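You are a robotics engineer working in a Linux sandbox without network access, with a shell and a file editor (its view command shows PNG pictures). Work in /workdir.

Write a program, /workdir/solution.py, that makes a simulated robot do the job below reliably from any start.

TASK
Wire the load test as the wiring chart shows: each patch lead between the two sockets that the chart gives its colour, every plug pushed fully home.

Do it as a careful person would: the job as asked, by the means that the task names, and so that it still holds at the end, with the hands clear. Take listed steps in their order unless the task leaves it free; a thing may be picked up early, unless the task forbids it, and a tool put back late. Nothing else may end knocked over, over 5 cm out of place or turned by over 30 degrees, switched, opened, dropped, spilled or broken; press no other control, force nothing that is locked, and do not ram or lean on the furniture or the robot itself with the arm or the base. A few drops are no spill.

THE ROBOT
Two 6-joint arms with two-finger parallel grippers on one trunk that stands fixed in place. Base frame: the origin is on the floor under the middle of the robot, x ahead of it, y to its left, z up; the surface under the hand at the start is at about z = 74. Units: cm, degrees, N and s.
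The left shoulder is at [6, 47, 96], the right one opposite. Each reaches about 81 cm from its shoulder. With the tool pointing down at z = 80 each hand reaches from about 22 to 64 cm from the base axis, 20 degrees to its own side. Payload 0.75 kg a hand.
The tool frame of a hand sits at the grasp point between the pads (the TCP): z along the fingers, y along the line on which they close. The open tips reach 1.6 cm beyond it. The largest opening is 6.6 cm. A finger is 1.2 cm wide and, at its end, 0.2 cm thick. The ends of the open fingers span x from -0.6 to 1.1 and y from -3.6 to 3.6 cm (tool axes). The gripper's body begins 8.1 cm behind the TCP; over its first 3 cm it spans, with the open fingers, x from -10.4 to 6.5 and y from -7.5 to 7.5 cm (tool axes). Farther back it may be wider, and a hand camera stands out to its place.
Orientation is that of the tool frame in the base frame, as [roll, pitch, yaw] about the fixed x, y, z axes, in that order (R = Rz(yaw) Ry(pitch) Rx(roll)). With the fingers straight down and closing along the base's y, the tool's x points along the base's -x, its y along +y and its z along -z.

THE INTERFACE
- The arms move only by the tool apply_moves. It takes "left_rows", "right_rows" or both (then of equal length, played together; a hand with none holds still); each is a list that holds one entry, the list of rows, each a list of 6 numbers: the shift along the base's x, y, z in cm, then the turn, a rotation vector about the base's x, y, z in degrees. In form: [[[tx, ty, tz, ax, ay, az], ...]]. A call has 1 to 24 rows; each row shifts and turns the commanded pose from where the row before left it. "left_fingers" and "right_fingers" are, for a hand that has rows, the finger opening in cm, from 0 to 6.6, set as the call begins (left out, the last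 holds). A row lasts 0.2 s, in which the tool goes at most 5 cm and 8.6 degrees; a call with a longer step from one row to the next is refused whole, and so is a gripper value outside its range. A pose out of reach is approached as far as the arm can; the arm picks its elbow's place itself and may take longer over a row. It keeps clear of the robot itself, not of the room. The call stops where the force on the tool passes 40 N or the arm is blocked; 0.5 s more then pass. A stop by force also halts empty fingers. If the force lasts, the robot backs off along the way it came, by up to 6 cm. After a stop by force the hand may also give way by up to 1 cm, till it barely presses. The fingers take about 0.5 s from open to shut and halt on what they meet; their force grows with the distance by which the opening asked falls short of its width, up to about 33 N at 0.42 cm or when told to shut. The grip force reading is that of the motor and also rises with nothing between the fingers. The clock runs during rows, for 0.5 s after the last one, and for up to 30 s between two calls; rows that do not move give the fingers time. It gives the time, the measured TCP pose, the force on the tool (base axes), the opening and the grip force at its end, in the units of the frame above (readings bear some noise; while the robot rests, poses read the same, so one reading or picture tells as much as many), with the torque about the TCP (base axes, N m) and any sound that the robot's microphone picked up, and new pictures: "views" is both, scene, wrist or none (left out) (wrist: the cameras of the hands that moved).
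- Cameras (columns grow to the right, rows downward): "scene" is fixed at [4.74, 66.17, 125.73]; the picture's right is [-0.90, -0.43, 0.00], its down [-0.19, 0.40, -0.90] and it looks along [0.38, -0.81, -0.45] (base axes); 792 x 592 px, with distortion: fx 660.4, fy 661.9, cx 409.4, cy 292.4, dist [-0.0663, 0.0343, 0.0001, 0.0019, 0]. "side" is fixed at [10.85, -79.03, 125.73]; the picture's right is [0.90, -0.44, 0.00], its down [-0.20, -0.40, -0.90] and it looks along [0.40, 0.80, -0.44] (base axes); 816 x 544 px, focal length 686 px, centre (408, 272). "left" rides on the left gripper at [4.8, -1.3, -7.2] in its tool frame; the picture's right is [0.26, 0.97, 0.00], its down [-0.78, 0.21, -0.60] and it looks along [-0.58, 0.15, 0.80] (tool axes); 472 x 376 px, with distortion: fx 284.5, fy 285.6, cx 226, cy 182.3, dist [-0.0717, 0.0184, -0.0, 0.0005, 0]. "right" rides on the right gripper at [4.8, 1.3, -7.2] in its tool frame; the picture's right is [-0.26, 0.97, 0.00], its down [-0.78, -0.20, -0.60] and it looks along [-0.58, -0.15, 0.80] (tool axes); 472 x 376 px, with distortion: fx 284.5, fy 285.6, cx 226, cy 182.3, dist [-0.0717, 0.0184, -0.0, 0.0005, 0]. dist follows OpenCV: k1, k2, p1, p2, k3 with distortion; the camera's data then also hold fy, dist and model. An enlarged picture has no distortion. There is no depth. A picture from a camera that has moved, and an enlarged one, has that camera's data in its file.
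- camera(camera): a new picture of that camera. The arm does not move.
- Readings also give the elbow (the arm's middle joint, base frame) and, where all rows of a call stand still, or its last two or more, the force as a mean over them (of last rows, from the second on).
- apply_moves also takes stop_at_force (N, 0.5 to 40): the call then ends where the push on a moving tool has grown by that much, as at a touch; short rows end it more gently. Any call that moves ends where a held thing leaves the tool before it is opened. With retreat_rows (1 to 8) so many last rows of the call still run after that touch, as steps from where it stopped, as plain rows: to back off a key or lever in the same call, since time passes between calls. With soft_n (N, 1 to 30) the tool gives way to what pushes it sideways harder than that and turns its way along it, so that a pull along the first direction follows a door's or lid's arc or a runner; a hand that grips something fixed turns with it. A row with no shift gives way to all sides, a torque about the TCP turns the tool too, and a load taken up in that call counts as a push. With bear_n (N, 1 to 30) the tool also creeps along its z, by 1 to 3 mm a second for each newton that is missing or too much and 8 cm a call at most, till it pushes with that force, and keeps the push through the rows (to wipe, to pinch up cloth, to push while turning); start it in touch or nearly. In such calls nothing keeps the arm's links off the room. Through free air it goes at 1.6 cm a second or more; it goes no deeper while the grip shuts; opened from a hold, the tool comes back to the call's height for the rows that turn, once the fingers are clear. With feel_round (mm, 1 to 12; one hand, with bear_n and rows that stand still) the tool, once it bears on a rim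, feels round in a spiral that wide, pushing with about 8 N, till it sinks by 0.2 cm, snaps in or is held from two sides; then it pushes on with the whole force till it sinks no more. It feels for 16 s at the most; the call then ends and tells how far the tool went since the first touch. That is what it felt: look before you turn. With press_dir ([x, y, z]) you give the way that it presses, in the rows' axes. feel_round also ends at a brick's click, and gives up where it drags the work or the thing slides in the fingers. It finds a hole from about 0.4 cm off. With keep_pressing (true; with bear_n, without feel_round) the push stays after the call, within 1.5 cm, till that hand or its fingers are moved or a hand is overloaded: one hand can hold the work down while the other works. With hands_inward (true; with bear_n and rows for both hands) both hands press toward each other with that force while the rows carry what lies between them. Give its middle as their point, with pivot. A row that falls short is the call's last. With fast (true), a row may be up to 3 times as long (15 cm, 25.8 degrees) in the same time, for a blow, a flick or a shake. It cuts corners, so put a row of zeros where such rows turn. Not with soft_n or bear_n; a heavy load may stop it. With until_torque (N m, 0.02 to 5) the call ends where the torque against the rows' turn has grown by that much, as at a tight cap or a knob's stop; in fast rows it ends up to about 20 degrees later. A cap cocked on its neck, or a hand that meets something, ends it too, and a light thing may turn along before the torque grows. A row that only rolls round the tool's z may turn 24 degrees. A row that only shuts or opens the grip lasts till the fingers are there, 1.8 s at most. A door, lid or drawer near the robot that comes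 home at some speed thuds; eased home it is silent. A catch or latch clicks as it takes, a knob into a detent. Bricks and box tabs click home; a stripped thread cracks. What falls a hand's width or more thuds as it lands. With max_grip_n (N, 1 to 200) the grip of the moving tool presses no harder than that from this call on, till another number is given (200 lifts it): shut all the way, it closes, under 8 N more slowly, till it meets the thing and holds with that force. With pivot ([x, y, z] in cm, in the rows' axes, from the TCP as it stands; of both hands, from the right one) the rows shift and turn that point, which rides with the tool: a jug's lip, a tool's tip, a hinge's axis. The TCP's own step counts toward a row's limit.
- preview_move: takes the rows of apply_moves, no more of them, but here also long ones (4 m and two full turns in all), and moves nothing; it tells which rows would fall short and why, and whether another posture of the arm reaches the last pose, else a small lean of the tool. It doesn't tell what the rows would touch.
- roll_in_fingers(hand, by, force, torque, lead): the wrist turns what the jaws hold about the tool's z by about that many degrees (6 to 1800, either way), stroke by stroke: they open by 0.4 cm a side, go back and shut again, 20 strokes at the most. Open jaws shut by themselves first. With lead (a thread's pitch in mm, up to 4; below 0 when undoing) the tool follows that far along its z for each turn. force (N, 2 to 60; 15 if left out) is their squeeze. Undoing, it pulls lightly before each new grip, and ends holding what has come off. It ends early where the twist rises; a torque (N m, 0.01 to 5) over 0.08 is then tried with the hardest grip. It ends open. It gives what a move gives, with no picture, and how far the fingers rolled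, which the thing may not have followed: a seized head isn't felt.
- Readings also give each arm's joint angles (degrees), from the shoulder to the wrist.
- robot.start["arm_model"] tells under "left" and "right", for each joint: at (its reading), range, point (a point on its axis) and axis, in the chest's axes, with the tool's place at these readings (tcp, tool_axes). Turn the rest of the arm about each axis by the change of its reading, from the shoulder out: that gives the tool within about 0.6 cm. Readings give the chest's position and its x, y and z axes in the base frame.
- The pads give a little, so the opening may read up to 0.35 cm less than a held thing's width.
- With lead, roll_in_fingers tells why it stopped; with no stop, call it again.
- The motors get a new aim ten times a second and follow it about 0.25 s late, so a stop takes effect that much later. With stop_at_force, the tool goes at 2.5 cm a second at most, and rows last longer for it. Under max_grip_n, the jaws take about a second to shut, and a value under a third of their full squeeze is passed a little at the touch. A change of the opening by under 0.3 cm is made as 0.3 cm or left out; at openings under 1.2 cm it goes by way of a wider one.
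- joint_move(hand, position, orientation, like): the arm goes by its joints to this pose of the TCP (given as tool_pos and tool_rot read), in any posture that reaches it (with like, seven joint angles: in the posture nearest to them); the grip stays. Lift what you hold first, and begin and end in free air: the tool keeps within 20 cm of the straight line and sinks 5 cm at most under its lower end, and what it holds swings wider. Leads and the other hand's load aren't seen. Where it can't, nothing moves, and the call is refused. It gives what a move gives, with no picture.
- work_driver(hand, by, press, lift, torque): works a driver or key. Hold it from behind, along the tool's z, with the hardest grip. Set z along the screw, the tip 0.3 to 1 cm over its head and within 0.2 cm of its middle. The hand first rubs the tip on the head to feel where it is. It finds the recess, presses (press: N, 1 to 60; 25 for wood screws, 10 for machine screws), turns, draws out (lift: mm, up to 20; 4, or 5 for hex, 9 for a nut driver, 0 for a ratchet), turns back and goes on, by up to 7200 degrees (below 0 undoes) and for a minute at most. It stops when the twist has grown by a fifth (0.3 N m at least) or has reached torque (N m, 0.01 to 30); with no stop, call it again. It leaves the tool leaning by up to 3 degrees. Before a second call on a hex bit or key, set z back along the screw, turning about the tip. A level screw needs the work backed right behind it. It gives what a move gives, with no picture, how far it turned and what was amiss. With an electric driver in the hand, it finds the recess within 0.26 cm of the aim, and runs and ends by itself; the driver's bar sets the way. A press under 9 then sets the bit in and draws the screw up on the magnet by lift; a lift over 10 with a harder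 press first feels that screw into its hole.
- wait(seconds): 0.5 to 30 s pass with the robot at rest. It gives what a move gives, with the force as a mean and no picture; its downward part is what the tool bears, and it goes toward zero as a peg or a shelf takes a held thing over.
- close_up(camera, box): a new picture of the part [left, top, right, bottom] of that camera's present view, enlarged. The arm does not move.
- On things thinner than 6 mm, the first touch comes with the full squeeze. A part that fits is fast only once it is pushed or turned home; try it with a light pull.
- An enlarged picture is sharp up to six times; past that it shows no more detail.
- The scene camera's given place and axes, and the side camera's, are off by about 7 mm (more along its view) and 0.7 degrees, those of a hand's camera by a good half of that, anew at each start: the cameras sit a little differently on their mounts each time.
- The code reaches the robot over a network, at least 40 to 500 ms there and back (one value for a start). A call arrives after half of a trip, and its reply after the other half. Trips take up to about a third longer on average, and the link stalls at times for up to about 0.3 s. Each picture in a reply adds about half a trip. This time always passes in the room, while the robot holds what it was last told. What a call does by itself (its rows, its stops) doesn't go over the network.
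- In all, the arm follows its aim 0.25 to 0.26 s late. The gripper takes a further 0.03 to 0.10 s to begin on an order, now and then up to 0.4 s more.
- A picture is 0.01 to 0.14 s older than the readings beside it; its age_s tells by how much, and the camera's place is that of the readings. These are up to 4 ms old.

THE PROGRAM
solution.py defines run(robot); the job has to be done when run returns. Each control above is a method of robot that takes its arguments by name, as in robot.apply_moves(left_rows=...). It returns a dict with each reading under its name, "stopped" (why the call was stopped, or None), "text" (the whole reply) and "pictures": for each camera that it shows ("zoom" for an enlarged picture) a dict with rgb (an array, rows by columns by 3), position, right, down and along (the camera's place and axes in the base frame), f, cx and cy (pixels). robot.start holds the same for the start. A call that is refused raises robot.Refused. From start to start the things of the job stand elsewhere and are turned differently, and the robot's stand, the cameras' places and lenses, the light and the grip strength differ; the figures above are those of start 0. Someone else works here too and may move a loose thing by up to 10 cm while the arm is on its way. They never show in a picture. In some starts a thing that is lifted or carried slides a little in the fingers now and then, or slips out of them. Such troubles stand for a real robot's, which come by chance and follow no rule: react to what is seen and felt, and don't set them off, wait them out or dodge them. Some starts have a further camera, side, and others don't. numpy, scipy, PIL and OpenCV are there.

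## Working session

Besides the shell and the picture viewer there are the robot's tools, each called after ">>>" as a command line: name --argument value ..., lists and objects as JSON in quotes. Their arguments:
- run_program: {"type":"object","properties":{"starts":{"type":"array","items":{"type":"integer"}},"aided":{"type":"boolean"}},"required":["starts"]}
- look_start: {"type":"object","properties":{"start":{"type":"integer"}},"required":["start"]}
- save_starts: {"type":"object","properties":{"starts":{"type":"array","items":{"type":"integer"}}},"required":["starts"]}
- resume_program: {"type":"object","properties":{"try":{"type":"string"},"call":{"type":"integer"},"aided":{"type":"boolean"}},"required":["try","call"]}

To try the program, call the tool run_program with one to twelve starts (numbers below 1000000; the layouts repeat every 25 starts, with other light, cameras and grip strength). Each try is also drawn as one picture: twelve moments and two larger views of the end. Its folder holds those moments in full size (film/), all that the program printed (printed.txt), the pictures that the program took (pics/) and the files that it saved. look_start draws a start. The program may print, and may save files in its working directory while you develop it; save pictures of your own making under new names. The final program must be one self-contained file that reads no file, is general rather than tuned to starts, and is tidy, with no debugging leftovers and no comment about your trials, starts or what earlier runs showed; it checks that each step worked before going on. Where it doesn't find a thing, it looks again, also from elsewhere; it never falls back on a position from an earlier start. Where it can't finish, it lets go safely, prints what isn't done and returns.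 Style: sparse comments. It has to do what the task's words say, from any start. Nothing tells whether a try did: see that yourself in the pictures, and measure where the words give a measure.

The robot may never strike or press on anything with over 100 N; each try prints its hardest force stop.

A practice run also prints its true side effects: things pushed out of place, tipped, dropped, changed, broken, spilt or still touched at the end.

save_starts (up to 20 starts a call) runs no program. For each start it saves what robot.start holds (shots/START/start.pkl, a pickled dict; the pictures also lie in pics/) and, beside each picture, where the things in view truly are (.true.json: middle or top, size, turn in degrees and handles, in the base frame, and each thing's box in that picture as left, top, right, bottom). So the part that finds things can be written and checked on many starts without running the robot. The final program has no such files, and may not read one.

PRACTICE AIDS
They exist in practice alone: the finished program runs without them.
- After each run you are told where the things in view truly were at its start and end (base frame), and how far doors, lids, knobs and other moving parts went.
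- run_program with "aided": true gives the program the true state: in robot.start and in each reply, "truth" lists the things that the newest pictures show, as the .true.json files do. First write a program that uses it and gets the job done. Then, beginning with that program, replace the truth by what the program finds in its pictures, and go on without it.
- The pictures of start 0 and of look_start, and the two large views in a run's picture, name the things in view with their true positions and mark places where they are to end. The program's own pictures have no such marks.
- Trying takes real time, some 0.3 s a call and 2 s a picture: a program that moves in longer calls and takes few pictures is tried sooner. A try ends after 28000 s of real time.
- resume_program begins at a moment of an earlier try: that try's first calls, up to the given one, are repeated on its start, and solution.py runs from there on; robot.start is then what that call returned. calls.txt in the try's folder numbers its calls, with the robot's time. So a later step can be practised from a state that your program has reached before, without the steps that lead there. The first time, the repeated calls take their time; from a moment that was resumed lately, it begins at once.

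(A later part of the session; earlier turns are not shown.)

```bash
cd /workdir; cat dev/p5_job.py
```

```text
SURE, LIKELY = 0.62, 0.52
SEATED_DEPTH = 1.68


def strain(arm, poses, panel):
    """What it costs to pass through these poses: near full stretch, a straight wrist or the instruments."""
    stretch, bend, sideways = np.transpose([arm.posture(*pose) for pose in poses])
    corners = np.vstack([pos + rot.apply(list(product((-10.4, 7), (-7.5, 7.5), [-8.1]))) for pos, rot in poses[:1]])
    if stretch.max() > 0.975 or ((corners[:, 0] > panel - 1) & (corners[:, 2] < TABLE + 11)).any():
        return np.inf
    return 30 * max(stretch.max() - 0.91, 0) + 0.3 * max(14 - np.hypot(np.maximum(bend, 0), sideways).min(), 0)


class Job:
    def __init__(self, robot):
        self.robot = robot
        self.arms = [Arm(robot, 'left'), Arm(robot, 'right')]
        self.sockets = self.wiring = self.panel = None
        self.seated, self.loose = set(), set()
        self.lying = {colour: [] for colour in COLOURS}
        self.failures = Counter()

    def note(self, tag, **data):
        pass

    def ends(self, colour):
        return [k for k, c in enumerate(self.wiring) if c == colour]

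    def free_sockets(self, colour):
        return [k for k in self.ends(colour) if k not in self.seated | self.loose]

    def park(self, arm):
        if not arm.parked:
            arm.move(([25, 42 * arm.side, 104], attitude()), fingers=OPEN, rest=0)
            arm.parked = True

    def use(self, arm):
        self.park(self.arms[arm is self.arms[0]])
        arm.parked = False
        return arm

    def look(self, arm, place, pitch, inward=0):
        self.use(arm).move((np.array(place, float), attitude(-inward * arm.side, pitch)), fingers=OPEN, rest=2, look=True)
        return arm.view()

    def survey(self):
        """Calibrate both hands' cameras on the row of sockets, and find the sockets with them."""
        views, tops = [arm.view() for arm in self.arms], []
        for arm in self.arms:
            s = arm.side
            views += [self.look(arm, place, 25) for place in ([29, 22 * s, 100], [38, 6 * s, 88], [29, 5 * s, 103])]
            tops += [self.look(arm, [29, y * s, 102], 0, 8) for y in (7, 24)]
            own = [v for v in views + tops if v.arm is arm]
            calibrate_fingers(arm, own)
            arm.wood = wood_colour(own[-2:])
        rings = [find_rings(view, PANEL) for view in views]
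        view, pixels = max(zip(views, rings), key=lambda pair: len(pair[1]))
        if len(pixels) != SOCKETS:
            raise Failed('the sockets are not all seen')
        self.sockets = view.hit(pixels, 0, PANEL)
        for least, doubt in ((5, 4), (2, 1)):
            sightings = [(v, p, match_row(v, p, self.sockets, doubt)) for v, p in zip(views, rings) if len(p) >= least]
            self.sockets = fit_rig(self.arms, [s for s in sightings if s[2] is not None], self.sockets)
            for view in views + tops:
                view.place()
        self.panel = self.sockets[:, 0].mean()
        self.read_wiring()
        for view in tops:
            self.search(view)

    def read_wiring(self):
        middle = self.sockets.mean(0)
        near, far = self.arms[::-1 if middle[1] < 2 else 1]
        for arm, x, inward in ((near, 25, 10), (near, 22, 16), (near, 22, 4), (far, 24, 10), (far, 22, 20)):
            y = arm.side * max(arm.side * middle[1], -2)
            self.look(arm, [x, y, 94], 32, inward)
            view = arm.zoom(middle + [[17, 22, 18], [17, -22, 18], [13, 0, 6]], 8)
            self.wiring = read_chart(view, middle)
            self.note('chart', view=view, wiring=self.wiring)
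            if self.wiring:
                return
        raise Failed('the chart cannot be read')

    def search(self, view, least=SURE):
        """Bring the list of lying plugs up to date with a picture taken with open fingers."""
        view.clear = view.arm.clear
        maps = colour_maps(view)
        right, left = self.sockets[[-1, 0], 1]
        low, high = (20, right - 14), (self.panel - 0.5, left + 14)
        for colour in COLOURS:
            count = len(self.free_sockets(colour))
            found = find_plugs(view, maps[colour] * view.clear, low, high) if count else []
            found = [p for p in found if p[0] > (least if right - 7 < p[2] < left + 7 else 0.82)]
            unseen = [p for p in self.lying[colour] if not in_sight(view, *p[1:])
                      and all(np.linalg.norm(p[1:3] - other[1:3]) > 2 for other in found)]
            self.lying[colour] = (found + unseen)[:count]
        self.note('search', view=view, lying=self.lying)

    def missing(self, colours):
        return [c for c in colours if len(self.lying[c]) < len(self.free_sockets(c))]

    def overlook(self, y, colours, arm=None):
        """Look down on the table about y, and farther afield while plugs of these colours are missing."""
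        for shift, x, least in ((0, 29, SURE), (-14, 29, SURE), (14, 29, SURE), (0, 35, LIKELY), (-22, 29, LIKELY), (22, 29, LIKELY)):
            spot = np.clip(y + shift, self.sockets[-1, 1] - 5, self.sockets[0, 1] + 5)
            if arm is None or arm.side * spot < -6:
                arm = self.arms[int(spot < 0)]
            reach = max(arm.side * spot, 0.6 * (x - 29))
            self.search(self.look(arm, [x, arm.side * reach, 102], 0, 8 + 2 * (reach - arm.side * spot)), least)
            if not self.missing(colours):
                return

    def loop(self, colour):
        """Points on the table along the loop that this lead makes once it is plugged in."""
        a, b = self.sockets[self.ends(colour), 1]
        u = np.sin(np.linspace(-np.pi / 2, np.pi / 2, 25))
        return np.c_[self.panel - 2 - np.sqrt(235 - (a - b) ** 2 / 4) * np.sqrt(1 - np.abs(u) ** 2.5), (a + b + (a - b) * u) / 2]

    def covering(self, first, second):
        """How much the finished loop of one lead would hinder the plugs of another."""
        loop, cost = self.loop(first), 0
        low, high = loop[:, 1].min(), loop[:, 1].max()
        beyond = max(max(low - y, y - high, 0) for y in self.sockets[self.ends(second), 1])
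        for plug in self.lying[second]:
            cost += 2 * ramp(np.linalg.norm(loop - plug[1:3], axis=1).min(), 3.5, 1)
            cost += ramp(min(plug[2] - low, high - plug[2]), -2, 1) * ramp(plug[1], 32, 38) * (0.3 + 0.15 * beyond)
        return cost

    def next_lead(self):
        """A lead that is begun is finished first; else the order is taken in which finished loops hinder least."""
        left = [c for c in COLOURS if self.free_sockets(c)]
        costs = {(a, b): self.covering(a, b) for a, b in permutations(left, 2)}

        def cost(order):
            return (sum(costs[a, b] for k, a in enumerate(order) for b in order[k + 1:])
                    + 12 * len(self.free_sockets(order[0])) + 8 * max(self.failures[order[0]] - 1, 0) + 50 * (not self.lying[order[0]]))

        return min(permutations(left), key=cost)[0]

    def insertion(self, arm, socket, pitch):
        """Cost and roll of the easiest pose at the socket."""
        home = self.sockets[socket] + [-2, 0, 1.4]
        return min((strain(arm, [(home, attitude(0, pitch, roll))], self.panel) + 0.003 * roll ** 2, roll)
                   for roll in -arm.side * np.arange(0, 31, 5))

    def grasps(self, arm, plug, pitch, goal, roll_there, turns):
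        """Cost and grip of each way to take the plug up and carry it to the goal."""
        for roll, turn in product(-arm.side * np.array([0, 5, 10]), turns):
            place, rot = grasp_pose(arm, plug, (pitch, roll, turn))
            yaw = (plug[3] + turn + 180) % 360 - 180
            poses = [(place, rot)] + [(place + t * (goal - place) + 5 * Z,
                                       attitude((1 - t) * yaw, pitch, roll + t * (roll_there - roll))) for t in (0, 0.3, 0.6)]
            if abs(yaw) < 105:
                yield (strain(arm, poses, self.panel) + 0.01 * roll ** 2 + 0.06 * (25 - pitch) + 0.1 * min(abs(turn), 40),
                       (pitch, roll, turn))

    def awkward(self, colour, plug, socket):
        """What speaks against beginning the lead with this plug and socket."""
        cost = 0.1 * abs(plug[2] - self.sockets[socket, 1])
        for partner in self.lying[colour]:
            if partner is not plug and len(self.free_sockets(colour)) == 2:
                way = 1 if socket == self.ends(colour)[0] else -1
                cost += 6 * (way * (plug[2] - partner[2]) < 0) + 0.8 * max(way * (partner[2] - self.sockets[socket, 1]) + 3.5, 0)
        return cost + 4 * self.failures[colour, tuple(np.round(plug[1:3] / 3))]

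    def choose(self, colour):
        """The best (plug, arm, grip, socket, roll there); the socket is None if the plug has to be moved first."""
        options = []
        for plug, socket, arm in product(self.lying[colour], self.free_sockets(colour), self.arms):
            awkward = self.awkward(colour, plug, socket) + 0.3 * arm.parked
            for pitch in (25, 20, 15):
                there, roll = self.insertion(arm, socket, pitch)
                if np.isfinite(there):
                    options += [(awkward + there + cost, plug, arm, grip, socket, roll) for cost, grip in self.grasps(
                        arm, plug, pitch, self.sockets[socket] - [6, 0, 2], roll, (0, -12, 12, -24, 24))]
            for pitch, turns in ((25, (0, -24, 24)), (10, (0, -24, 24)), (0, (0, 180))):
                options += [(awkward + 9 + cost, plug, arm, grip, None, 0) for cost, grip in self.grasps(
                    arm, plug, pitch, np.array([38, arm.side, TABLE + 2]), 0, turns)]
        cost, *best = min(options, key=lambda option: option[0], default=[np.inf])
        if not np.isfinite(cost):
            raise Failed(f'no {colour} plug is within reach')
        return best

    def examine(self, arm, colour, plug):
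        """A close look from above, just before the plug is taken; returns the picture and the plug's place."""
        y = max(arm.side * plug[2], min(plug[1] - 47, 1))
        view = self.look(arm, [plug[1] - 5, arm.side * y, TABLE + 14], 15, 8 + 3 * (y - arm.side * plug[2]))
        view.clear = arm.clear
        found = find_plugs(view, colour_maps(view)[colour] * view.clear, plug[1:3] - 4, plug[1:3] + 4)
        found = [p for p in found if p[0] > LIKELY and np.linalg.norm(p[1:3] - plug[1:3]) < 1.5
                 and heading(p[3]) @ heading(plug[3]) > 0.94]
        self.note('examine', view=view, colour=colour, plug=plug, found=found)
        if not found:
            self.lying[colour] = [p for p in self.lying[colour] if p is not plug]
            self.search(view)
            raise Moved(f'the {colour} plug is not where it was')
        return view, found[0]

    def pick(self, arm, colour, plug, grip):
        view, plug = self.examine(arm, colour, plug)
        along, left, right = way_down(view, colour, plug, grip, self.panel)
        opening, height = left + right, touch_height(*grip[:2], left + right)
        sideways = heading(plug[3] + grip[2] + 90)
        self.note('way', along=along, left=left, right=right)

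        def above(along, lift):
            place, rot = grasp_pose(arm, plug, grip, opening)
            return place + along * heading(plug[3]) + (left - right) / 2 * sideways + lift * Z, rot

        place, rot = above(along, 7)
        arm.move((place + [min(self.panel - 6 - place[0], 0), 0, 2], rot), above(along, 4), above(along, 1.8),
                 step=2.5, rest=2, fingers=opening, look=True)
        for _ in range(3):
            plug = plug + offset_seen(arm.view(), colour, plug) * (abs(along) < 2.2)
            miss = (above(along, 0)[0] - arm.pos) @ sideways
            self.note('hover', view=arm.view(), colour=colour, plug=plug, miss=miss)
            if abs(miss) < min(left, right) - 0.8:
                break
            arm.move(above(along, 3.5), above(along, 1.8), step=1.5, rest=2, look=True)
        gap = lower(arm, height)
        if gap > 0.55:
            raise Failed(f'something is in the way of the {colour} plug')
        for _ in range(3):
            slide = (above(0, 0)[0] - arm.pos) @ heading(plug[3])
            if abs(slide) < 0.45:
                break
            arm.move((arm.pos + (slide - 0.2 * np.sign(slide)) * heading(plug[3]), arm.rot), step=0.7, rest=2, look=True)
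            plug = plug + offset_seen(arm.view(), colour, plug)
            self.note('slid', view=arm.view(), colour=colour, plug=plug, slide=slide)
        for _ in range(2):
            press = 0.3 + np.clip(arm.pos[2] - arm.table - height, 0, 0.6)
            arm.move((arm.pos - press * Z, arm.rot), step=0.3, fingers=opening)
            arm.grip(0)
            self.note('grip', arm=arm, colour=colour, gap=gap, press=press)
            if 0.99 < arm.width < 1.25:
                break
        self.lying[colour] = [p for p in self.lying[colour] if np.linalg.norm(p[1:3] - plug[1:3]) > 2]
        if not arm.holds():
            raise Failed(f'the {colour} plug is not in the fingers')
        back = arm.pos - 2 * heading(plug[3]) + 1.2 * Z
        return [(back, arm.rot), (np.array([min(back[0], self.panel - 6), back[1], TABLE + 9]), arm.rot)]

    def aim(self, arm, socket, pitch, reach):
        """The held plug's tip and axis, and the hole, all from one close picture."""
        if not arm.holds():
            raise Failed('the plug has slipped out of the fingers')
        frame = arm.rot * attitude(0, pitch).inv()
        view = arm.zoom(np.array([arm.pos + frame.apply([-2.4, 0, -1.5]), self.sockets[socket] + 0.9 * Z]), 12)
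        centre, axis, seen = find_held(view, pitch)
        hole, size, share = find_hole(view, self.sockets[socket] + arm.panel_error * X, reach)
        ahead = frame.inv().apply(centre - view.tcp)[0]
        self.note('aim', view=view, socket=socket, pitch=pitch, miss=hole - centre - PIN_TIP * axis, axis=np.degrees(axis[1:]), seen=seen, size=size, share=share, ahead=ahead)
        if seen < 0.45 or not -0.2 < ahead < 1.7:
            raise Failed('the plug sits badly in the fingers')
        return centre + PIN_TIP * axis, axis, view.pos + (hole - view.pos) / size ** 0.4 if share > 0.25 else None

    def line_up(self, arm, socket, pitch, reach):
        """Bring the pin square in front of the hole; returns what is left between them."""
        for attempt in range(7):
            tip, axis, hole = self.aim(arm, socket, pitch, reach if attempt == 0 else 0.7)
            if hole is None:
                arm.move((arm.pos + [-0.3, -0.5 * arm.side, 0], arm.rot), rest=2)
                continue
            miss = hole - tip
            if miss[0] < 1.3 and np.hypot(*miss[1:]) < 0.12 + 0.015 * attempt and axis[0] > np.cos(np.radians(2.5)):
                return miss
            turn = Rot.from_rotvec(np.cross(axis, X) * (axis[0] < np.cos(np.radians(1.2))))
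            goal, rot = hole - 0.75 * X + turn.apply(arm.pos - tip), turn * arm.rot
            arm.move((goal - 2 * X, rot), (goal, rot), step=1.0, rest=2)
        raise Failed('the pin cannot be lined up')

    def enter(self, arm, socket, pitch):
        """Put the pin into the hole under a light push; returns the hand's x where the pin is at the panel."""
        for attempt in range(4):
            gap = self.line_up(arm, socket, pitch, 1.3 if attempt == 0 else 0.7)[0]
            panel, arm.snapped = arm.pos[0] + gap, False
            for push, advance, depth in ((6, gap + 0.5, 0.7), (10, 0, 0.6)):
                arm.bear(push * X, advance=advance)
                if arm.pos[0] - panel > depth:
                    return panel
            self.note('missed', depth=arm.pos[0] - panel)
            if arm.pos[0] - panel > 0.3:
                arm.bear(12 * X - 4 * Z, 12 * X + 4 * Z, 12 * X)
                if arm.pos[0] - panel > 0.75:
                    return panel
            arm.panel_error += 0.7 * np.clip(arm.pos[0] - panel - 0.1, -0.4, 0.3)
            arm.bear(0 * X, advance=-0.6)
            arm.move((arm.pos - 1.5 * X, arm.rot), step=1, rest=2)
        raise Failed('the pin does not find the hole')

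    def push_home(self, arm, reached):
        """Push harder, at last with a wiggle against jamming, till the plug snaps in; returns the last push."""
        push, limit = 0, reached + 1.7
        for load, side in ((10, 0), (14, 0), (18, 0), (20, 5 * Z), (20, 4 * Y), (24, 8 * Z), (24, 6 * Y)):
            if arm.snapped or arm.reply['stopped'] or np.linalg.norm(arm.force) > 33 or arm.pos[0] > limit:
                break
            advance = max(arm.pos[0] - reached, 0)
            push, reached = load, reached + advance
            arm.bear(*(push * X + way * side for way in ((-1, 1, 0) if np.any(side) else [0])), advance=advance)
        self.note('pushed', load=push, heard=arm.snapped)
        arm.bear(0 * X)
        return push

    def insert(self, arm, path, socket, pitch, roll):
        rot = attitude(0, pitch, roll)
        before = self.sockets[socket] - (PIN_TIP + GRIP_BEHIND + 2.7) * X + attitude(0, 0, roll).apply([0, -0.4 * arm.side, -1.4])
        arm.move(*path, (before + [-1, 0, 4], rot), (before - X, rot), (before, rot), step=2.5, rest=2)
        panel = self.enter(arm, socket, pitch)
        if self.push_home(arm, panel + 0.5) <= 20 and arm.snapped:
            arm.panel_error += np.clip(arm.pos[0] - panel - SEATED_DEPTH, -0.3, 0.4)
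        (self.seated if arm.snapped else self.loose).add(socket)

    def inspect(self, sockets):
        """Look at neighbouring sockets and note which hold a plug, and which of these are home."""
        places = self.sockets[sockets]
        arm = self.arms[int(places[:, 1].mean() < 0)]
        self.look(arm, places.mean(0) + [-11, 0, 9], 20, 8)
        view = arm.zoom(np.vstack([places + Z, places - 4.5 * X]), 25)
        for socket in sockets:
            hole, gap, clear = find_seated(view, self.sockets[socket] + arm.panel_error * X)
            self.note('inspect', view=view, socket=socket, gap=gap, clear=clear)
            self.seated.discard(socket), self.loose.discard(socket)
            if clear > 0.45:
                (self.seated if gap < 0.4 else self.loose).add(socket)
        return arm, hole - (PIN_ROOT + gap) * X

    def finish(self, socket):
        """Take a fresh, deep hold of a plug that hangs in its socket and push it home."""
        arm, middle = self.inspect([socket])
        if socket not in self.loose:
            return
        _, roll, pitch = min(self.insertion(arm, socket, pitch) + (pitch,) for pitch in (25, 20, 15))
        rot = attitude(0, pitch, roll)
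        place, up = middle + attitude(0, 0, roll).apply([0.7, 0, -0.9]), -rot.apply(Z)
        arm.move((place + 5 * up + 2 * Z, rot), (place + 3 * up, rot), (place, rot), step=1.5, rest=2, fingers=2.4)
        arm.grip(0)
        arm.snapped = False
        self.failures[socket] += 1
        if arm.holds():
            self.push_home(arm, arm.pos[0])
        if arm.snapped:
            self.loose.remove(socket)
            self.seated.add(socket)
        elif arm.holds() and self.failures[socket] % 3 == 0:
            self.loose.remove(socket)
            self.withdraw(arm, self.wiring[socket], pitch)
        self.release(arm)

    def free_spot(self, colour, y):
        """A place near y on the table that is clear of loops and plugs."""
        loops = [self.loop(c) for c in COLOURS if c != colour and len(self.free_sockets(c)) < 2]
        taken = np.vstack([np.zeros((1, 2))] + loops + [p[1:3] for plugs in self.lying.values() for p in plugs])
        spots = np.array(list(product((33, 36, 39, 42), y + np.arange(-5, 6))))
        room = np.linalg.norm(spots[:, None] - taken, axis=2).min(1)
        return spots[(np.minimum(room, 4) - 0.1 * np.abs(spots - [39, y]).sum(1)).argmax()]

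    def put_down(self, arm, path, spot, pitch, yaw=0):
        rot, height = attitude(yaw, pitch), touch_height(pitch, 0, 1.2)
        arm.move(*path, (np.r_[spot, TABLE + 9], rot), (np.r_[spot, arm.table + height + 1.5], rot), step=2.5)
        arm.send([[0, 0, -0.15, 0, 0, 0]] * 9, stop_at_force=6)

    def withdraw(self, arm, colour, pitch):
        back = arm.pos - 3.5 * X
        spot = self.free_spot(colour, arm.side * max(arm.side * back[1], 3))
        self.put_down(arm, [(back, arm.rot), (back + 3 * Z, arm.rot)], spot, pitch)

    def release(self, arm):
        arm.grip(2.4)
        up = -arm.rot.apply(Z)
        arm.move((arm.pos + 4 * up, arm.rot), (arm.pos + 4 * up + [-3, 0, 7], arm.rot), step=2.5, rest=0)

    def do_plug(self, colour):
        plug, arm, grip, socket, roll = self.choose(colour)
        self.note('wire', colour=colour, plug=plug, socket=socket, arm=arm, grip=[int(g) for g in grip], roll=int(roll))
        watch = np.mean([p[2] for p in self.lying[colour] if p is not plug] or [plug[2]])
        try:
            path = self.pick(arm, colour, plug, grip)
            if socket is None:
                yaw = np.clip((plug[3] + 360) % 360 - 180 - 100 * np.sign(plug[3]), -100, 100) if grip[2] == 180 else 0
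                self.put_down(arm, path, self.free_spot(colour, 4 * arm.side), grip[0], yaw)
            else:
                try:
                    self.insert(arm, path, socket, grip[0], roll)
                except Failed:
                    if arm.width > 0.6:
                        self.withdraw(arm, colour, grip[0])
                    raise
        except Moved as trouble:
            self.note('trouble', text=str(trouble))
            self.failures[colour] += 0.3
            if self.missing([colour]):
                self.overlook(plug[2], [colour], arm)
            return
        except Failed as trouble:
            self.note('trouble', text=str(trouble))
            self.failures.update([colour, (colour, tuple(np.round(plug[1:3] / 3)))])
            watch = arm.pos[1]
        self.release(arm)
        for _ in range(3):
            if socket in self.loose:
                self.finish(socket)
        if self.free_sockets(colour):
            self.lying[colour] = []
            self.overlook(0.75 * watch + 0.25 * arm.pos[1], [colour], arm)

    def step(self):
        if self.loose:
            self.finish(min(self.loose, key=self.failures.__getitem__))
            return
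        for colour in self.missing(COLOURS)[:1]:
            if not any(self.lying[c] and len(self.free_sockets(c)) == 1 for c in COLOURS):
                self.overlook(np.mean([p[2] for p in self.lying[colour]] or [self.sockets[self.ends(colour), 1].mean()]), [colour])
        colour = self.next_lead()
        try:
            self.do_plug(colour)
        except Failed as trouble:
            self.note('trouble', text=str(trouble))
            self.failures[colour] += 2
            self.lying[colour] = []

    def work(self):
        self.survey()
        for _ in range(18):
            self.step()
            if len(self.seated) == SOCKETS:
                for first in range(0, SOCKETS, 2):
                    self.inspect([first, first + 1])
            if len(self.seated) == SOCKETS:
                break
        for arm in self.arms:
            self.park(arm)
```

```bash
cd /workdir; cat dev/p2_plugs.py dev/p3_held.py dev/p4_hand.py
```

```text
LYING_OUTLINE = ([(a, BARREL_R, angle) for angle in (0, 180) for a in np.linspace(-1.2, 1.2, 6)]
                 + [(SHOULDER, BARREL_R, angle) for angle in (25, 40, 55, 125, 140, 155)]
                 + [(a, r, angle) for a, r in ((-2.0, 0.33), (-2.4, 0.26), (-3.0, 0.2)) for angle in (0, 180)])


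def ramp(x, low, high):
    return np.clip((x - low) / (high - low), 0, 1)


def wood_colour(views):
    """The table's colour, which serves as this camera's white balance."""
    pixels = np.concatenate([v.rgb[:80:2, ::2].reshape(-1, 3) for v in views]).astype(np.float32)
    return np.median(pixels[(pixels[:, 0] > 1.08 * pixels[:, 2]) & (pixels[:, 0] < 2.2 * pixels[:, 2])], 0)


def colour_maps(view):
    """For each lead colour, how well each pixel matches it, from 0 to 1."""
    relative = cv2.GaussianBlur(view.rgb.astype(np.float32), (0, 0), 0.7) / view.arm.wood
    r, g, b = np.log(relative + 0.05).transpose(2, 0, 1)
    maps = {'red': ramp(r - g, 0.2, 0.65),
            'yellow': ramp(np.minimum(r, g) - b, 0.25, 0.65) * ramp(r - g, 0.5, 0.3),
            'green': ramp(g - r, 0.2, 0.65) * ramp(g - b, -0.25, -0.05),
            'blue': ramp(b - g, 0.2, 0.55) * ramp(g - r, 0.05, 0.25)}
    level = relative.mean(2)
    distance = (view.pos[2] - TABLE) / max(-view.axes[2, 2], 0.8)
    size = int(2.4 * view.f[0] / distance) | 1
    around = cv2.morphologyEx(level, cv2.MORPH_CLOSE, np.ones((size, size), np.uint8))
    shade = level / (np.minimum(around, 1.1) + 0.02) - 0.7 * np.clip(b - r, -0.15, 0.35)
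    maps['black'] = ramp(shade, 0.66, 0.38) * (1 - np.max(list(maps.values()), 0))
    return maps


def outline(view, centre, axis, parts):
    """Points and outward normals on the outlines of many plugs.

    Each row of parts gives a place along the axis, the radius there, and the angle round the rim
    from the left flank (0) over the far side (90) to the right flank (180).
    """
    centre, axis = centre[:, None], axis[:, None]
    along, radius, angle = np.array(parts, float).T[..., None]
    sight = unit(centre + along * axis - view.pos)
    side, slant = unit(np.cross(axis, sight)), (axis * sight).sum(-1, keepdims=True)
    far, ahead = np.cross(side, axis) * np.sign(slant), unit(axis - slant * sight)
    c, s = np.cos(np.radians(angle)), np.sin(np.radians(angle))
    return centre + along * axis + radius * (c * side - s * far), unit((np.abs(slant) + 0.01) * c * side + s * ahead)


def lying_score(view, likeness, trials, probe):
    """How well plugs at (x, y, yaw) on the table explain the colour map."""
    centre = np.c_[trials[:, :2], np.full(len(trials), view.arm.table + BARREL_R)]
    axis = heading(trials[:, 2])
    points, normals = outline(view, centre, axis, LYING_OUTLINE)
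    edge = view.sample(likeness, points - normals * min(probe, 0.2)) - view.sample(likeness, points + normals * probe)
    left, right, front, tail = edge.reshape(len(trials), 4, -1).mean(2).T
    core = view.sample(likeness, centre[:, None] + np.array([-1, 0, 1, -2.1, -3.2, 2.7, 3.9])[:, None] * axis[:, None])
    return 0.4 * np.minimum(left, right) + 0.2 * front + 0.15 * tail + core @ [0.04, 0.04, 0.04, 0.07, 0.06, -0.05, -0.08]


def in_sight(view, x, y, yaw):
    """Whether a plug lying there would be wholly in the picture and clear of the open fingers."""
    along, side = heading(yaw), heading(yaw + 90)
    points = [np.array([x, y, view.arm.table + BARREL_R]) + a * along + s * side
              for a, s in ((-3, 0), (-1.5, 0.7), (-1.5, -0.7), (1.8, 0.7), (1.8, -0.7))]
    return view.sample(view.clear, np.array([points])).min() > 0.5


def find_plugs(view, likeness, low, high):
    """Plugs of one colour that lie on the table between two corners, as (score, x, y, yaw), best first."""
    scale = 5
    grid = plane_grid(np.r_[low, view.arm.table + BARREL_R], X, Y, *np.subtract(high, low), scale)
    top = view.sample(likeness, grid)
    thick = cv2.GaussianBlur(top, (0, 0), 0.4 * scale) - 0.6 * cv2.GaussianBlur(top, (0, 0), 1.6 * scale)
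    spots = sorted(peaks(thick, 0.3, 7), key=lambda p: -thick[tuple(p)])[:14]
    around = np.array(list(product(np.linspace(-1, 1, 7), np.linspace(-1, 1, 7), range(0, 360, 12))))
    found = []
    for j, i in spots:
        trials = around + np.r_[grid[j, i, :2], 0]
        values = lying_score(view, likeness, trials, 0.3)
        if values.max() > 0.3:
            best, value = climb(lambda t, s: lying_score(view, likeness, t, 0.12 + 0.15 * s),
                                trials[values.argmax()], [0.15, 0.15, 4])
            found.append(np.r_[value, best[:2], (best[2] + 180) % 360 - 180])
    kept = []
    for plug in sorted(found, key=lambda p: -p[0]):
        if plug[0] > 0.3 and in_sight(view, *plug[1:]) and all(np.linalg.norm(plug[1:3] - other[1:3]) > 1.1 for other in kept):
            kept.append(plug)
    return kept


HELD_OUTLINE = np.array(
    [(a, BARREL_R, 0) for a in np.linspace(-1.2, 1.2, 9)] + [(a, BARREL_R, 180) for a in (-1.2, -1.0, -0.8, -0.6)]
    + [(SHOULDER, BARREL_R, angle) for angle in range(20, 135, 12)]
    + [(a, r, angle) for a, r in ((-1.5, 0.49), (-2.4, 0.26)) for angle in (-15, -30, 195, 210)]
    + [(a, 0.4 + 0.155 * (a + 1.5), angle) for a in (-1.95, -2.15, -2.35) for angle in (0, 180)]
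    + [(a, PIN_R, angle) for a in (2.35, 2.6, 2.85) for angle in (0, 180)]
    + [(2.9, PIN_R, angle) for angle in (35, 60, 90, 120, 145)])


def tones(view, blur):
    """Brightness and two hues on a scale on which equal steps are about equally telling."""
    r, g, b = np.log(cv2.GaussianBlur(view.rgb.astype(np.float32), (0, 0), blur) + 12).transpose(2, 0, 1)
    return np.dstack([(r + g + b) / 3, 1.5 * (r - g), 0.75 * (r + g) - 1.5 * b])


def find_edges(view, image, points, normals, reach):
    """How far along its normal the strongest edge lies from each point, and how strong it is."""
    offsets = np.linspace(-1.4 * reach, 1.4 * reach, 29)
    profile = view.sample(image, points[:, None] + normals[:, None] * offsets[:, None]).reshape(len(points), 29, -1)
    slope = np.linalg.norm(profile[:, 6:] - profile[:, :-6], axis=2)
    peak = slope.argmax(1)[:, None]
    weight = np.maximum(slope - 0.6 * slope.max(1, keepdims=True), 0) * (np.abs(np.arange(23) - peak) < 6) + 1e-9
    return weight @ offsets[3:-3] / weight.sum(1), slope.max(1)


def find_held(view, pitch):
    """Middle and axis of the plug in the fingers, and the share of its outline that was seen."""
    frame = view.rot * attitude(0, pitch).inv()
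    nominal = view.tcp + frame.apply([0.4, 0, -1.4])
    ways = np.array([frame.apply(X), frame.apply(Y), unit(nominal - view.pos)])
    parts = HELD_OUTLINE * [1, 1, view.arm.side] + [0, 0, 90 - 90 * view.arm.side]
    spread = np.array([0.8, 0.12, 0.5, 1.5, 7])

    def pose(p):
        return nominal + p[:, :3] @ ways, frame.apply(unit(np.c_[np.ones(len(p)), np.tan(np.radians(p[:, 3:]))]))

    def score(trials, shrink):
        points, normals = outline(view, *pose(trials), parts)
        probe = normals * (0.025 + 0.035 * shrink)
        step = np.linalg.norm(view.sample(soft, points + probe) - view.sample(soft, points - probe), axis=2)
        return (step / (step + 0.15)).mean(1) - 0.004 * ((trials / spread) ** 2).sum(1)

    soft, sharp = tones(view, 1.8), tones(view, 1.2)
    trials = np.array(list(product(np.arange(-1.4, 1.5, 0.1), np.linspace(-0.18, 0.18, 7), [-0.5, 0, 0.5, 1], [0], range(-16, 17, 4))))
    values = score(trials, 1)
    starts = [trials[np.where(trials[:, 2] == depth, values, -1).argmax()] for depth in np.unique(trials[:, 2])]
    p = max((climb(score, start, [0.07, 0.03, 0.15, 1, 2], (1, 0.4)) for start in starts), key=lambda fit: fit[1])[0]
    for reach in (0.07, 0.05):
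        points, normals = (a[0] for a in outline(view, *pose(p[None]), parts))
        offset, strength = find_edges(view, sharp, points, normals, reach)
        target, weight = view.project(points + normals * offset[:, None]), strength / (strength + 0.1)
        across = unit(view.project(points + normals * 0.01) - view.project(points))

        def misfit(p):
            miss = ((view.project(outline(view, *pose(p[None]), parts)[0][0]) - target) * across).sum(1)
            return np.r_[miss * weight * 1000 / view.f[0], p / spread]

        fit = least_squares(misfit, p, loss='cauchy', x_scale=spread)
        p = fit.x
    centre, axis = pose(p[None])
    return centre[0], axis[0], np.mean((np.abs(fit.fun[:-5]) < 1.5) & (strength > 0.05))


def find_hole(view, socket, reach=1.3):
    """Middle of the socket's ring on the panel's plane, its apparent size, and the share of it that was seen."""
    angles = np.radians(np.arange(0, 360, 6))
    spokes = np.c_[0 * angles, np.cos(angles), np.sin(angles)]
    level = tones(view, 1.2)[..., 0].copy()

    def fall(centres, radius, probe):
        inner, outer = (view.sample(level, centres[:, None] + spokes * (radius + d)) for d in (-probe, probe))
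        return np.tanh((inner - outer) / 0.4)

    steps = np.arange(-reach, reach + 0.01, 0.05)
    centres = socket + np.array(list(product([0], steps, steps)))
    votes = np.maximum(fall(centres, RING_R, 0.08), 0).mean(1) + 0.5 * np.maximum(-fall(centres, HOLE_R, 0.08), 0).mean(1)
    centre, size = centres[votes.argmax()], 1.0
    radii, normals = np.repeat([RING_R, HOLE_R], len(spokes)), np.tile(spokes, (2, 1))
    for window in (0.09, 0.06):
        offset = find_edges(view, level, centre + normals * size * radii[:, None], normals, window)[0]
        clear = np.r_[fall(centre[None], size * RING_R, 0.08)[0], -fall(centre[None], size * HOLE_R, 0.08)[0]] > 0.6
        points = centre + normals * (size * radii + offset)[:, None]

        def misfit(p):
            miss = np.linalg.norm(points[:, 1:] - p[:2], axis=1) - p[2] * radii - p[3] * (radii < RING_R)
            return np.r_[miss[clear] / 0.012, (p[2] - 1) / 0.03, p[3] / 0.02]

        fit = least_squares(misfit, np.r_[centre[1:], size, 0], loss='cauchy')
        centre, size = np.r_[socket[0], fit.x[:2]], fit.x[2]
    return centre, size, (np.abs(fit.fun[:-2]) < 2).sum() / len(radii)


SEATED_OUTLINE = np.array(
    [(a, BARREL_R, angle) for a in np.linspace(-1.1, 1.1, 5) for angle in (0, 180)]
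    + [(SHOULDER, BARREL_R, angle) for angle in range(30, 151, 15)]
    + [(a, r, angle) for a, r in ((-1.5, 0.49), (-2.4, 0.26)) for angle in (-15, -30, 195, 210)]
    + [(a, 0.4 + 0.155 * (a + 1.5), angle) for a in (-1.95, -2.15, -2.35) for angle in (0, 180)])


def find_seated(view, socket):
    """The hole, how far a plug in it stands out from home, and how clearly a plug is there."""
    hole, image = find_hole(view, socket, 0.7)[0], tones(view, 1.5)

    def score(trials, shrink):
        axis = unit(np.c_[np.ones(len(trials)), np.tan(np.radians(trials[:, 1:3]))])
        centre = hole + trials[:, 3:] * Y - (PIN_ROOT + trials[:, :1]) * axis
        points, normals = outline(view, centre, axis, SEATED_OUTLINE)
        probe = normals * (0.04 + 0.04 * shrink)
        step = np.linalg.norm(view.sample(image, points + probe) - view.sample(image, points - probe), axis=2)
        return (step / (step + 0.15)).mean(1) - 0.01 * ((trials[:, 1:] / [4, 4, 0.06]) ** 2).sum(1)

    trials = np.array(list(product(np.arange(-0.3, 1.5, 0.08), range(-8, 9, 2), range(-2, 11, 3), [0])))
    best, value = climb(score, trials[score(trials, 1).argmax()], [0.05, 1, 1.5, 0.03], (1, 0.4))
    return hole, best[0], value
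GRIP_BEHIND = 0.6


def touch_height(pitch, roll, opening=2.6):
    """Height of the TCP when the fingertips meet the table."""
    pitch, roll = np.radians([pitch, roll])
    return (1.6 * np.cos(pitch) + 0.85 * np.sin(pitch)) * np.cos(roll) + opening / 2 * abs(np.sin(roll))


def grasp_pose(arm, plug, grip, opening=2.6):
    """Pose of the hand with its tips on the table beside the plug; grip is (pitch, roll, turn from the plug's heading)."""
    pitch, roll, turn = grip
    yaw, height = (plug[3] + turn + 180) % 360 - 180, touch_height(pitch, roll, opening)
    behind = GRIP_BEHIND * heading(plug[3]) - (25 - pitch) / 50 * heading(yaw)
    aside = (height - BARREL_R) * np.tan(np.radians(roll)) * heading(yaw - 90)
    return np.r_[plug[1:3], arm.table + height] - behind + aside, attitude(yaw, pitch, roll)


def way_down(view, colour, plug, grip, panel):
    """Where along the plug the fingertips can best come down among the other leads: (along, left gap, right gap)."""
    maps = colour_maps(view)
    ends = np.r_[plug[1:3], view.arm.table + BARREL_R] + np.outer([-1.5, 1.3], heading(plug[3]))
    cv2.line(maps[colour], *view.project(ends).astype(int).tolist(), 0, int(1.6 * view.f[0] / np.linalg.norm(ends[0] - view.pos)))
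    clutter = np.max(list(maps.values()), 0) * view.clear
    foreign = np.max([m for c, m in maps.items() if c != colour], 0) * view.clear
    forward, left = heading(plug[3] + grip[2]), heading(plug[3] + grip[2] + 90)
    sole = np.linspace(-0.4, 1.5, 9)[:, None, None] * forward
    options = []
    for along in np.arange(-4, 3.1, 0.5):
        centre = np.r_[plug[1:3], view.arm.table + 0.5] + (along - GRIP_BEHIND) * heading(plug[3])
        if along > 0 and centre[0] > panel - 3:
            continue
        cost, gaps = 0.25 * abs(along), []
        for side in (left, -left):
            def cost_of(gap):
                under = view.sample(clutter, centre + sole + np.array([gap - 0.15, gap + 0.1, gap + 0.4])[:, None] * side)
                within = view.sample(foreign, centre + sole + np.linspace(0, gap, 5)[:, None] * side)
                return 3 * np.sort(under.ravel())[-3:].mean() + 3 * within.mean() + 0.8 * (1.3 - gap)

            gaps.append(min((1.3, 1.1, 0.95), key=cost_of))
            cost += cost_of(gaps[-1])
        options.append((cost, along, *gaps))
    return min(options)[1:]


def lower(arm, height):
    """Down until the fingertips touch; says whether they got to the table."""
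    for push in (4, 6, 9):
        before = arm.pos[2]
        arm.send([[0, 0, -0.15, 0, 0, 0]] * 24, stop_at_force=push)
        above = arm.pos[2] - arm.table - height
        if above < (0.25 if arm.touched else -0.3) or (push > 4 and above < 0.7 and before - arm.pos[2] < 0.12):
            break
    if above < (0.3 if arm.touched else 0.7):
        arm.table, arm.touched = arm.table + above * (0.5 if arm.touched else 1), True
        return 0.0
    return above


def offset_seen(view, colour, plug):
    """How far the plug between the open fingers is from where it was thought to be."""
    likeness = colour_maps(view)[colour]
    best, score = climb(lambda t, s: lying_score(view, likeness, t, 0.12 + 0.15 * s), plug[1:], [0.3, 0.3, 4])
    return np.r_[0, best - plug[1:]] * (score > 0.6)
```

```bash
cd /workdir; cat solution.py dev/rec.py dev/nv.py dev/sum.sh dev/build.py; cat /tmp/push3.py; cat /tmp/al.py; cat /tmp/lu.py
```

```text
import sys,traceback; sys.path.insert(0,'/workdir/dev')
from full import *
import rec
class Dev(Job):
    note=rec.note
def run(robot):
    R=rec.Rec(robot); j=Dev(R)
    try: j.work()
    except Exception as e: R.say(traceback.format_exc()); print(repr(e))
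    finally: print(len(j.seated),{k:v for k,v in j.failures.items() if type(k)==str},R.n); rec.save(R)
import copy,pickle,time,numpy as np
np.set_printoptions(precision=2,suppress=True,linewidth=170)
class Rec:
    def __init__(s,robot): s.r=robot; s.start=robot.start; s.Refused=robot.Refused; s.n=0; s.truth=robot.start.get('truth'); s.out=open('log.txt','w'); s.notes=[]; s.calls=[]; s.t=0
    def say(s,*a): print(*a,file=s.out,flush=True)
    def __getattr__(s,name):
        f=getattr(s.r,name)
        def g(**k):
            r=f(**k); s.n+=1
            if r.get('truth'): s.truth=r['truth']
            s.t=r.get('time',s.t)
            s.calls.append((name,k,{a:b for a,b in r.items() if a not in('pictures','text')}))
            h='left' if 'left_rows' in k else 'right' if 'right_rows' in k else k.get('hand')
            if h and h+'_tool_pos' in r:
                ex={a:b for a,b in r.items() if not a.startswith(('left_','right_','chest','left j','right j','stop')) and a not in('text','pictures','truth','time','stopped')}
                s.say('  ',s.n,h[0],r[h+'_tool_pos'],r[h+'_tool_rot'],'F',r.get(h+'_mean force',r[h+'_ft_force']),'w',r[h+'_width'],'q4,5 %d %d'%tuple(r[h+'_joint angles'][4:6]),(r['stopped'] or '')[11:70],'t',r['time'],ex or '')
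            return r
        return g
def freeze(x):
    n=type(x).__name__
    if n=='Arm': a=copy.copy(x); a.robot=None; a.reply=None; return a
    if n=='View': v=copy.copy(x); v.arm=freeze(x.arm); v.clear=None; v.arm.clear=None if not hasattr(v.arm,'clear') else v.arm.clear.astype(bool); return v
    if isinstance(x,(list,tuple)): return [freeze(i) for i in x]
    if isinstance(x,dict): return {k:freeze(i) for k,i in x.items()}
    return copy.deepcopy(x)
def note(s,tag,**d):
    R=s.robot; R.notes.append(dict(tag=tag,n=R.n,truth=R.truth,sockets=copy.deepcopy(s.sockets),seated=set(s.seated),**freeze(d)))
    def f(k,v):
        n=type(v).__name__
        if n=='Arm': return v.name
        if n=='View': return ''
        if k=='lying': return ' '.join(c[:3]+str([np.round(p,1).tolist() for p in P]) for c,P in v.items() if P)
        if isinstance(v,float): return f'{k}={v:.2f}'
        return f'{k}={v}'
    R.say(R.n,tag.upper(),*[f(k,v) for k,v in d.items()])
def save(R): pickle.dump(R.notes,open('notes.pkl','wb')); pickle.dump(R.calls,open('calls.pkl','wb'))
import sys; sys.path.insert(0,'/workdir/dev')
import pickle,glob,cv2,numpy as np
from full import *
from mont import montage
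np.set_printoptions(precision=2,suppress=True,linewidth=170)
_c={}
def load(d):
    if d not in _c: _c[d]=pickle.load(open(f'/workdir/runs/{d}/notes.pkl','rb'))
    return _c[d]
def notes(pat,*tags):
    out=[]
    for p in sorted(glob.glob(f'/workdir/runs/{pat}/notes.pkl')):
        d=p.split('/')[-2]
        for n in load(d):
            if not tags or n['tag'] in tags:
                n['run']=d; n['id']=f"{d[:3]}s{d[9:]}#{n['n']}"
                if 'view' in n and n['view'].clear is None: n['view'].clear=np.ones(n['view'].rgb.shape[:2],np.float32)
                out.append(n)
    return out
def bgr(v,gamma=1.0,k=1):
    im=v.rgb[...,::-1].copy()
    if gamma!=1: im=(255*(im/255.)**gamma).astype(np.uint8)
    if k!=1: im=cv2.resize(im,None,fx=k,fy=k,interpolation=cv2.INTER_CUBIC)
    return im
def dots(im,uv,col=(255,0,255),r=1,k=1):
    for u in np.reshape(uv,(-1,2)): cv2.circle(im,tuple(np.round(((u+.5)*k-.5)*16).astype(int)),r*16,col,-1,cv2.LINE_AA,4)
def show(ims,cols,size=None,labels=None,f='a'): cv2.imwrite(f'/workdir/v/{f}.png',montage([i[::-1,::-1].copy() for i in ims],cols,size,labels))
if __name__=='__main__':
    N=[n for n in notes(sys.argv[1]) if 'view' in n and (n['tag'] in sys.argv[2].split(',') or str(n['n']) in sys.argv[2].split(','))]
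    a,b=(map(int,sys.argv[5].split(':')) if len(sys.argv)>5 else (0,99)); N=N[a:b]
    w=int(sys.argv[4]); show([bgr(n['view'],.8) for n in N],int(sys.argv[3]),(w,int(w*376/472)),[n['id'][3:]+n['tag'] for n in N])
#!/bin/bash
# one line per attempt
for d in "$@"; do echo "== $d"; grep -E "WIRE|TROUBLE|INSPECT|PUSHED|MISSED|WAY|Error|CHART|NOTE" runs/$d/log.txt | sed -E "s/np.int64|np.float64//g; s/colour=|plug=|socket=|grip=|text=|roll=|load=|heard=|depth=//g; s/ +/ /g; s/^[0-9]+ WAY along=([-0-9.]+) left=([0-9.]+) right=([0-9.]+)/way \1,\2,\3/; s/way 0.00,1.30,1.30//; s/^[0-9]+ PUSHED/P/; s/^[0-9]+ INSPECT ([0-9]) gap=(.*) clear=(.*)/I\1:\2,\3/; s/^[0-9]+ MISSED/miss/; s/^[0-9]+ TROUBLE/!!/; s/the [a-z]+ plug //; s/CHART wiring=\(.*/chart ok/; s/\[ /[/; s/([0-9]\.[0-9])[0-9]+/\1/g" | awk '/WIRE/{sub(/WIRE /,"");printf "\n%s",$0;next} {printf " %s",$0} END{print ""}'; done
import glob,sys
def source(): return '\n\n\n'.join(open(f).read().strip('\n') for f in sorted(glob.glob('/workdir/dev/p[0-9]_*.py')))+'\n'
if __name__=='__main__':
    open(sys.argv[1] if len(sys.argv)>1 else '/workdir/dev/full.py','w').write(source())
import sys; sys.path.insert(0,'/workdir/dev')
from nv import *
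SY=np.array([21.2,16.8,9.7,5.3,-1.4,-5.8,-10.2,-14.6,-21.0,-25.4])
for p in sorted(glob.glob('/workdir/runs/'+sys.argv[1]+'/notes.pkl')):
    d=p.split('/')[-2]; N=load(d); C=pickle.load(open(f'/workdir/runs/{d}/calls.pkl','rb'))
    last=None
    for i,n in enumerate(N):
        if n['tag']=='aim': last=n
        if n['tag'] in('pushed','missed') and last is not None:
            if n['tag']=='missed' and N[i+1]['tag']=='pushed': continue
            if n['tag']=='pushed' and n['heard'] and n['load']<=int(sys.argv[2]): last=None; continue
            a=last['view'].arm; h=a.name
            hole=np.array([51.6,SY[last['socket']]+5*round((n['sockets'][:,1]-SY).mean()/5),78])
            t=min((t for t in last['truth'] if 'plug' in t['name']),key=lambda t:np.linalg.norm(np.array(t['centre'])-hole+[3,0,0]))
            c=np.array(t['centre'])-hole
            p0=np.array(a.reading[0]); s=''
            for k in range(last['n'],n['n']):
                r=C[k][2]
                if h+'_tool_pos' not in r: continue
                F=r.get(h+'_mean force',r[h+'_ft_force'])
                dp=np.array(r[h+'_tool_pos'])-p0
                if k==last['n']: d1=dp[1:]
                s+=' %.2f/%d'%(dp[0]+c[0]+51.6-49.3,-F[0])+('!' if r['stopped'] else '')
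            print(d[9:],n['n'],h[0],'s%d'%last['socket'],'pe %.2f xe %.2f'%(a.panel_error,-c[0]-2.3-last['miss'][0]),'est',-last['miss'][1:],'true',c[1:],int(t['yaw']+90),t['tilt'],'d1',d1,'miss' if n['tag']=='missed' else 'OK' if n['heard'] else 'NO',s)
            last=None
import sys; sys.path.insert(0,'/workdir/dev')
from nv import *
from collections import defaultdict
SY=np.array([21.2,16.8,9.7,5.3,-1.4,-5.8,-10.2,-14.6,-21.0,-25.4]); D=defaultdict(list)
for n in notes(sys.argv[1],'aim'):
    if n['miss'][0]>1.3 or n['miss'][0]<.4 or n['seen']<.6 or n['share']<.4: continue
    hole=np.array([51.6,SY[n['socket']]+5*round((n['sockets'][:,1]-SY).mean()/5),78])
    t=min((t for t in n['truth'] if 'plug' in t['name']),key=lambda t:np.linalg.norm(np.array(t['centre'])-hole+[3,0,0]))
    tip=np.array(t['centre'])+2.3*np.array([1,np.radians(n['axis'][0]),np.radians(n['axis'][1])])
    e=(hole-tip)-n['miss']; a=n['view'].arm; e[1]*=a.side
    D[n['run'][9:],a.name[0]].append(np.r_[e,n['size'],n['sockets'][n['socket'],0]+a.panel_error,a.panel_error])
for k in sorted(D): A=np.array(D[k]); print(k,len(A),'true-est',A[:,:3].mean(0),'sd',A[:,:3].std(0),'size %.3f'%A[:,3].mean(),A[:,4:].mean(0))
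A=np.vstack(list(D.values())); print(A.mean(0),A.std(0)); print(np.corrcoef(A[:,:4].T)); print('z on x',np.polyfit(A[:,0],A[:,2],1),'y on x',np.polyfit(A[:,0],A[:,1],1),'x on size',np.polyfit(A[:,3]-1,A[:,0],1))
import sys; sys.path.insert(0,'/workdir/dev')
from nv import *
from collections import defaultdict
D=defaultdict(list); seqs=[]; cur=[]
for n in notes(sys.argv[1]):
    if n['tag']=='aim': cur.append(n)
    elif cur: seqs.append((cur,n['tag'])); cur=[]
for s,t in seqs:
    for k,n in enumerate(s):
        if n['seen']>.65: D[k].append(np.r_[n['miss']*[1,n['view'].arm.side,1],n['axis']])
    if len(s)>=5: print(s[0]['id'],'s%d'%s[0]['socket'],t,' | '.join('%.1f %.2f %.2f a%.0f %.0f s%.0f h%.0f'%(*n['miss'],*n['axis'],n['seen']*10,n['share']*10) for n in s))
for k in D: A=np.array(D[k]); print(k,len(A),np.median(A,0),1.48*np.median(abs(A-np.median(A,0)),0))
A=np.array([[s[0]['ahead'],s[0]['seen'],s[0]['view'].arm.width] for s,t in seqs]); print(np.percentile(A,[0,5,25,50,75,95,100],axis=0).T)
```

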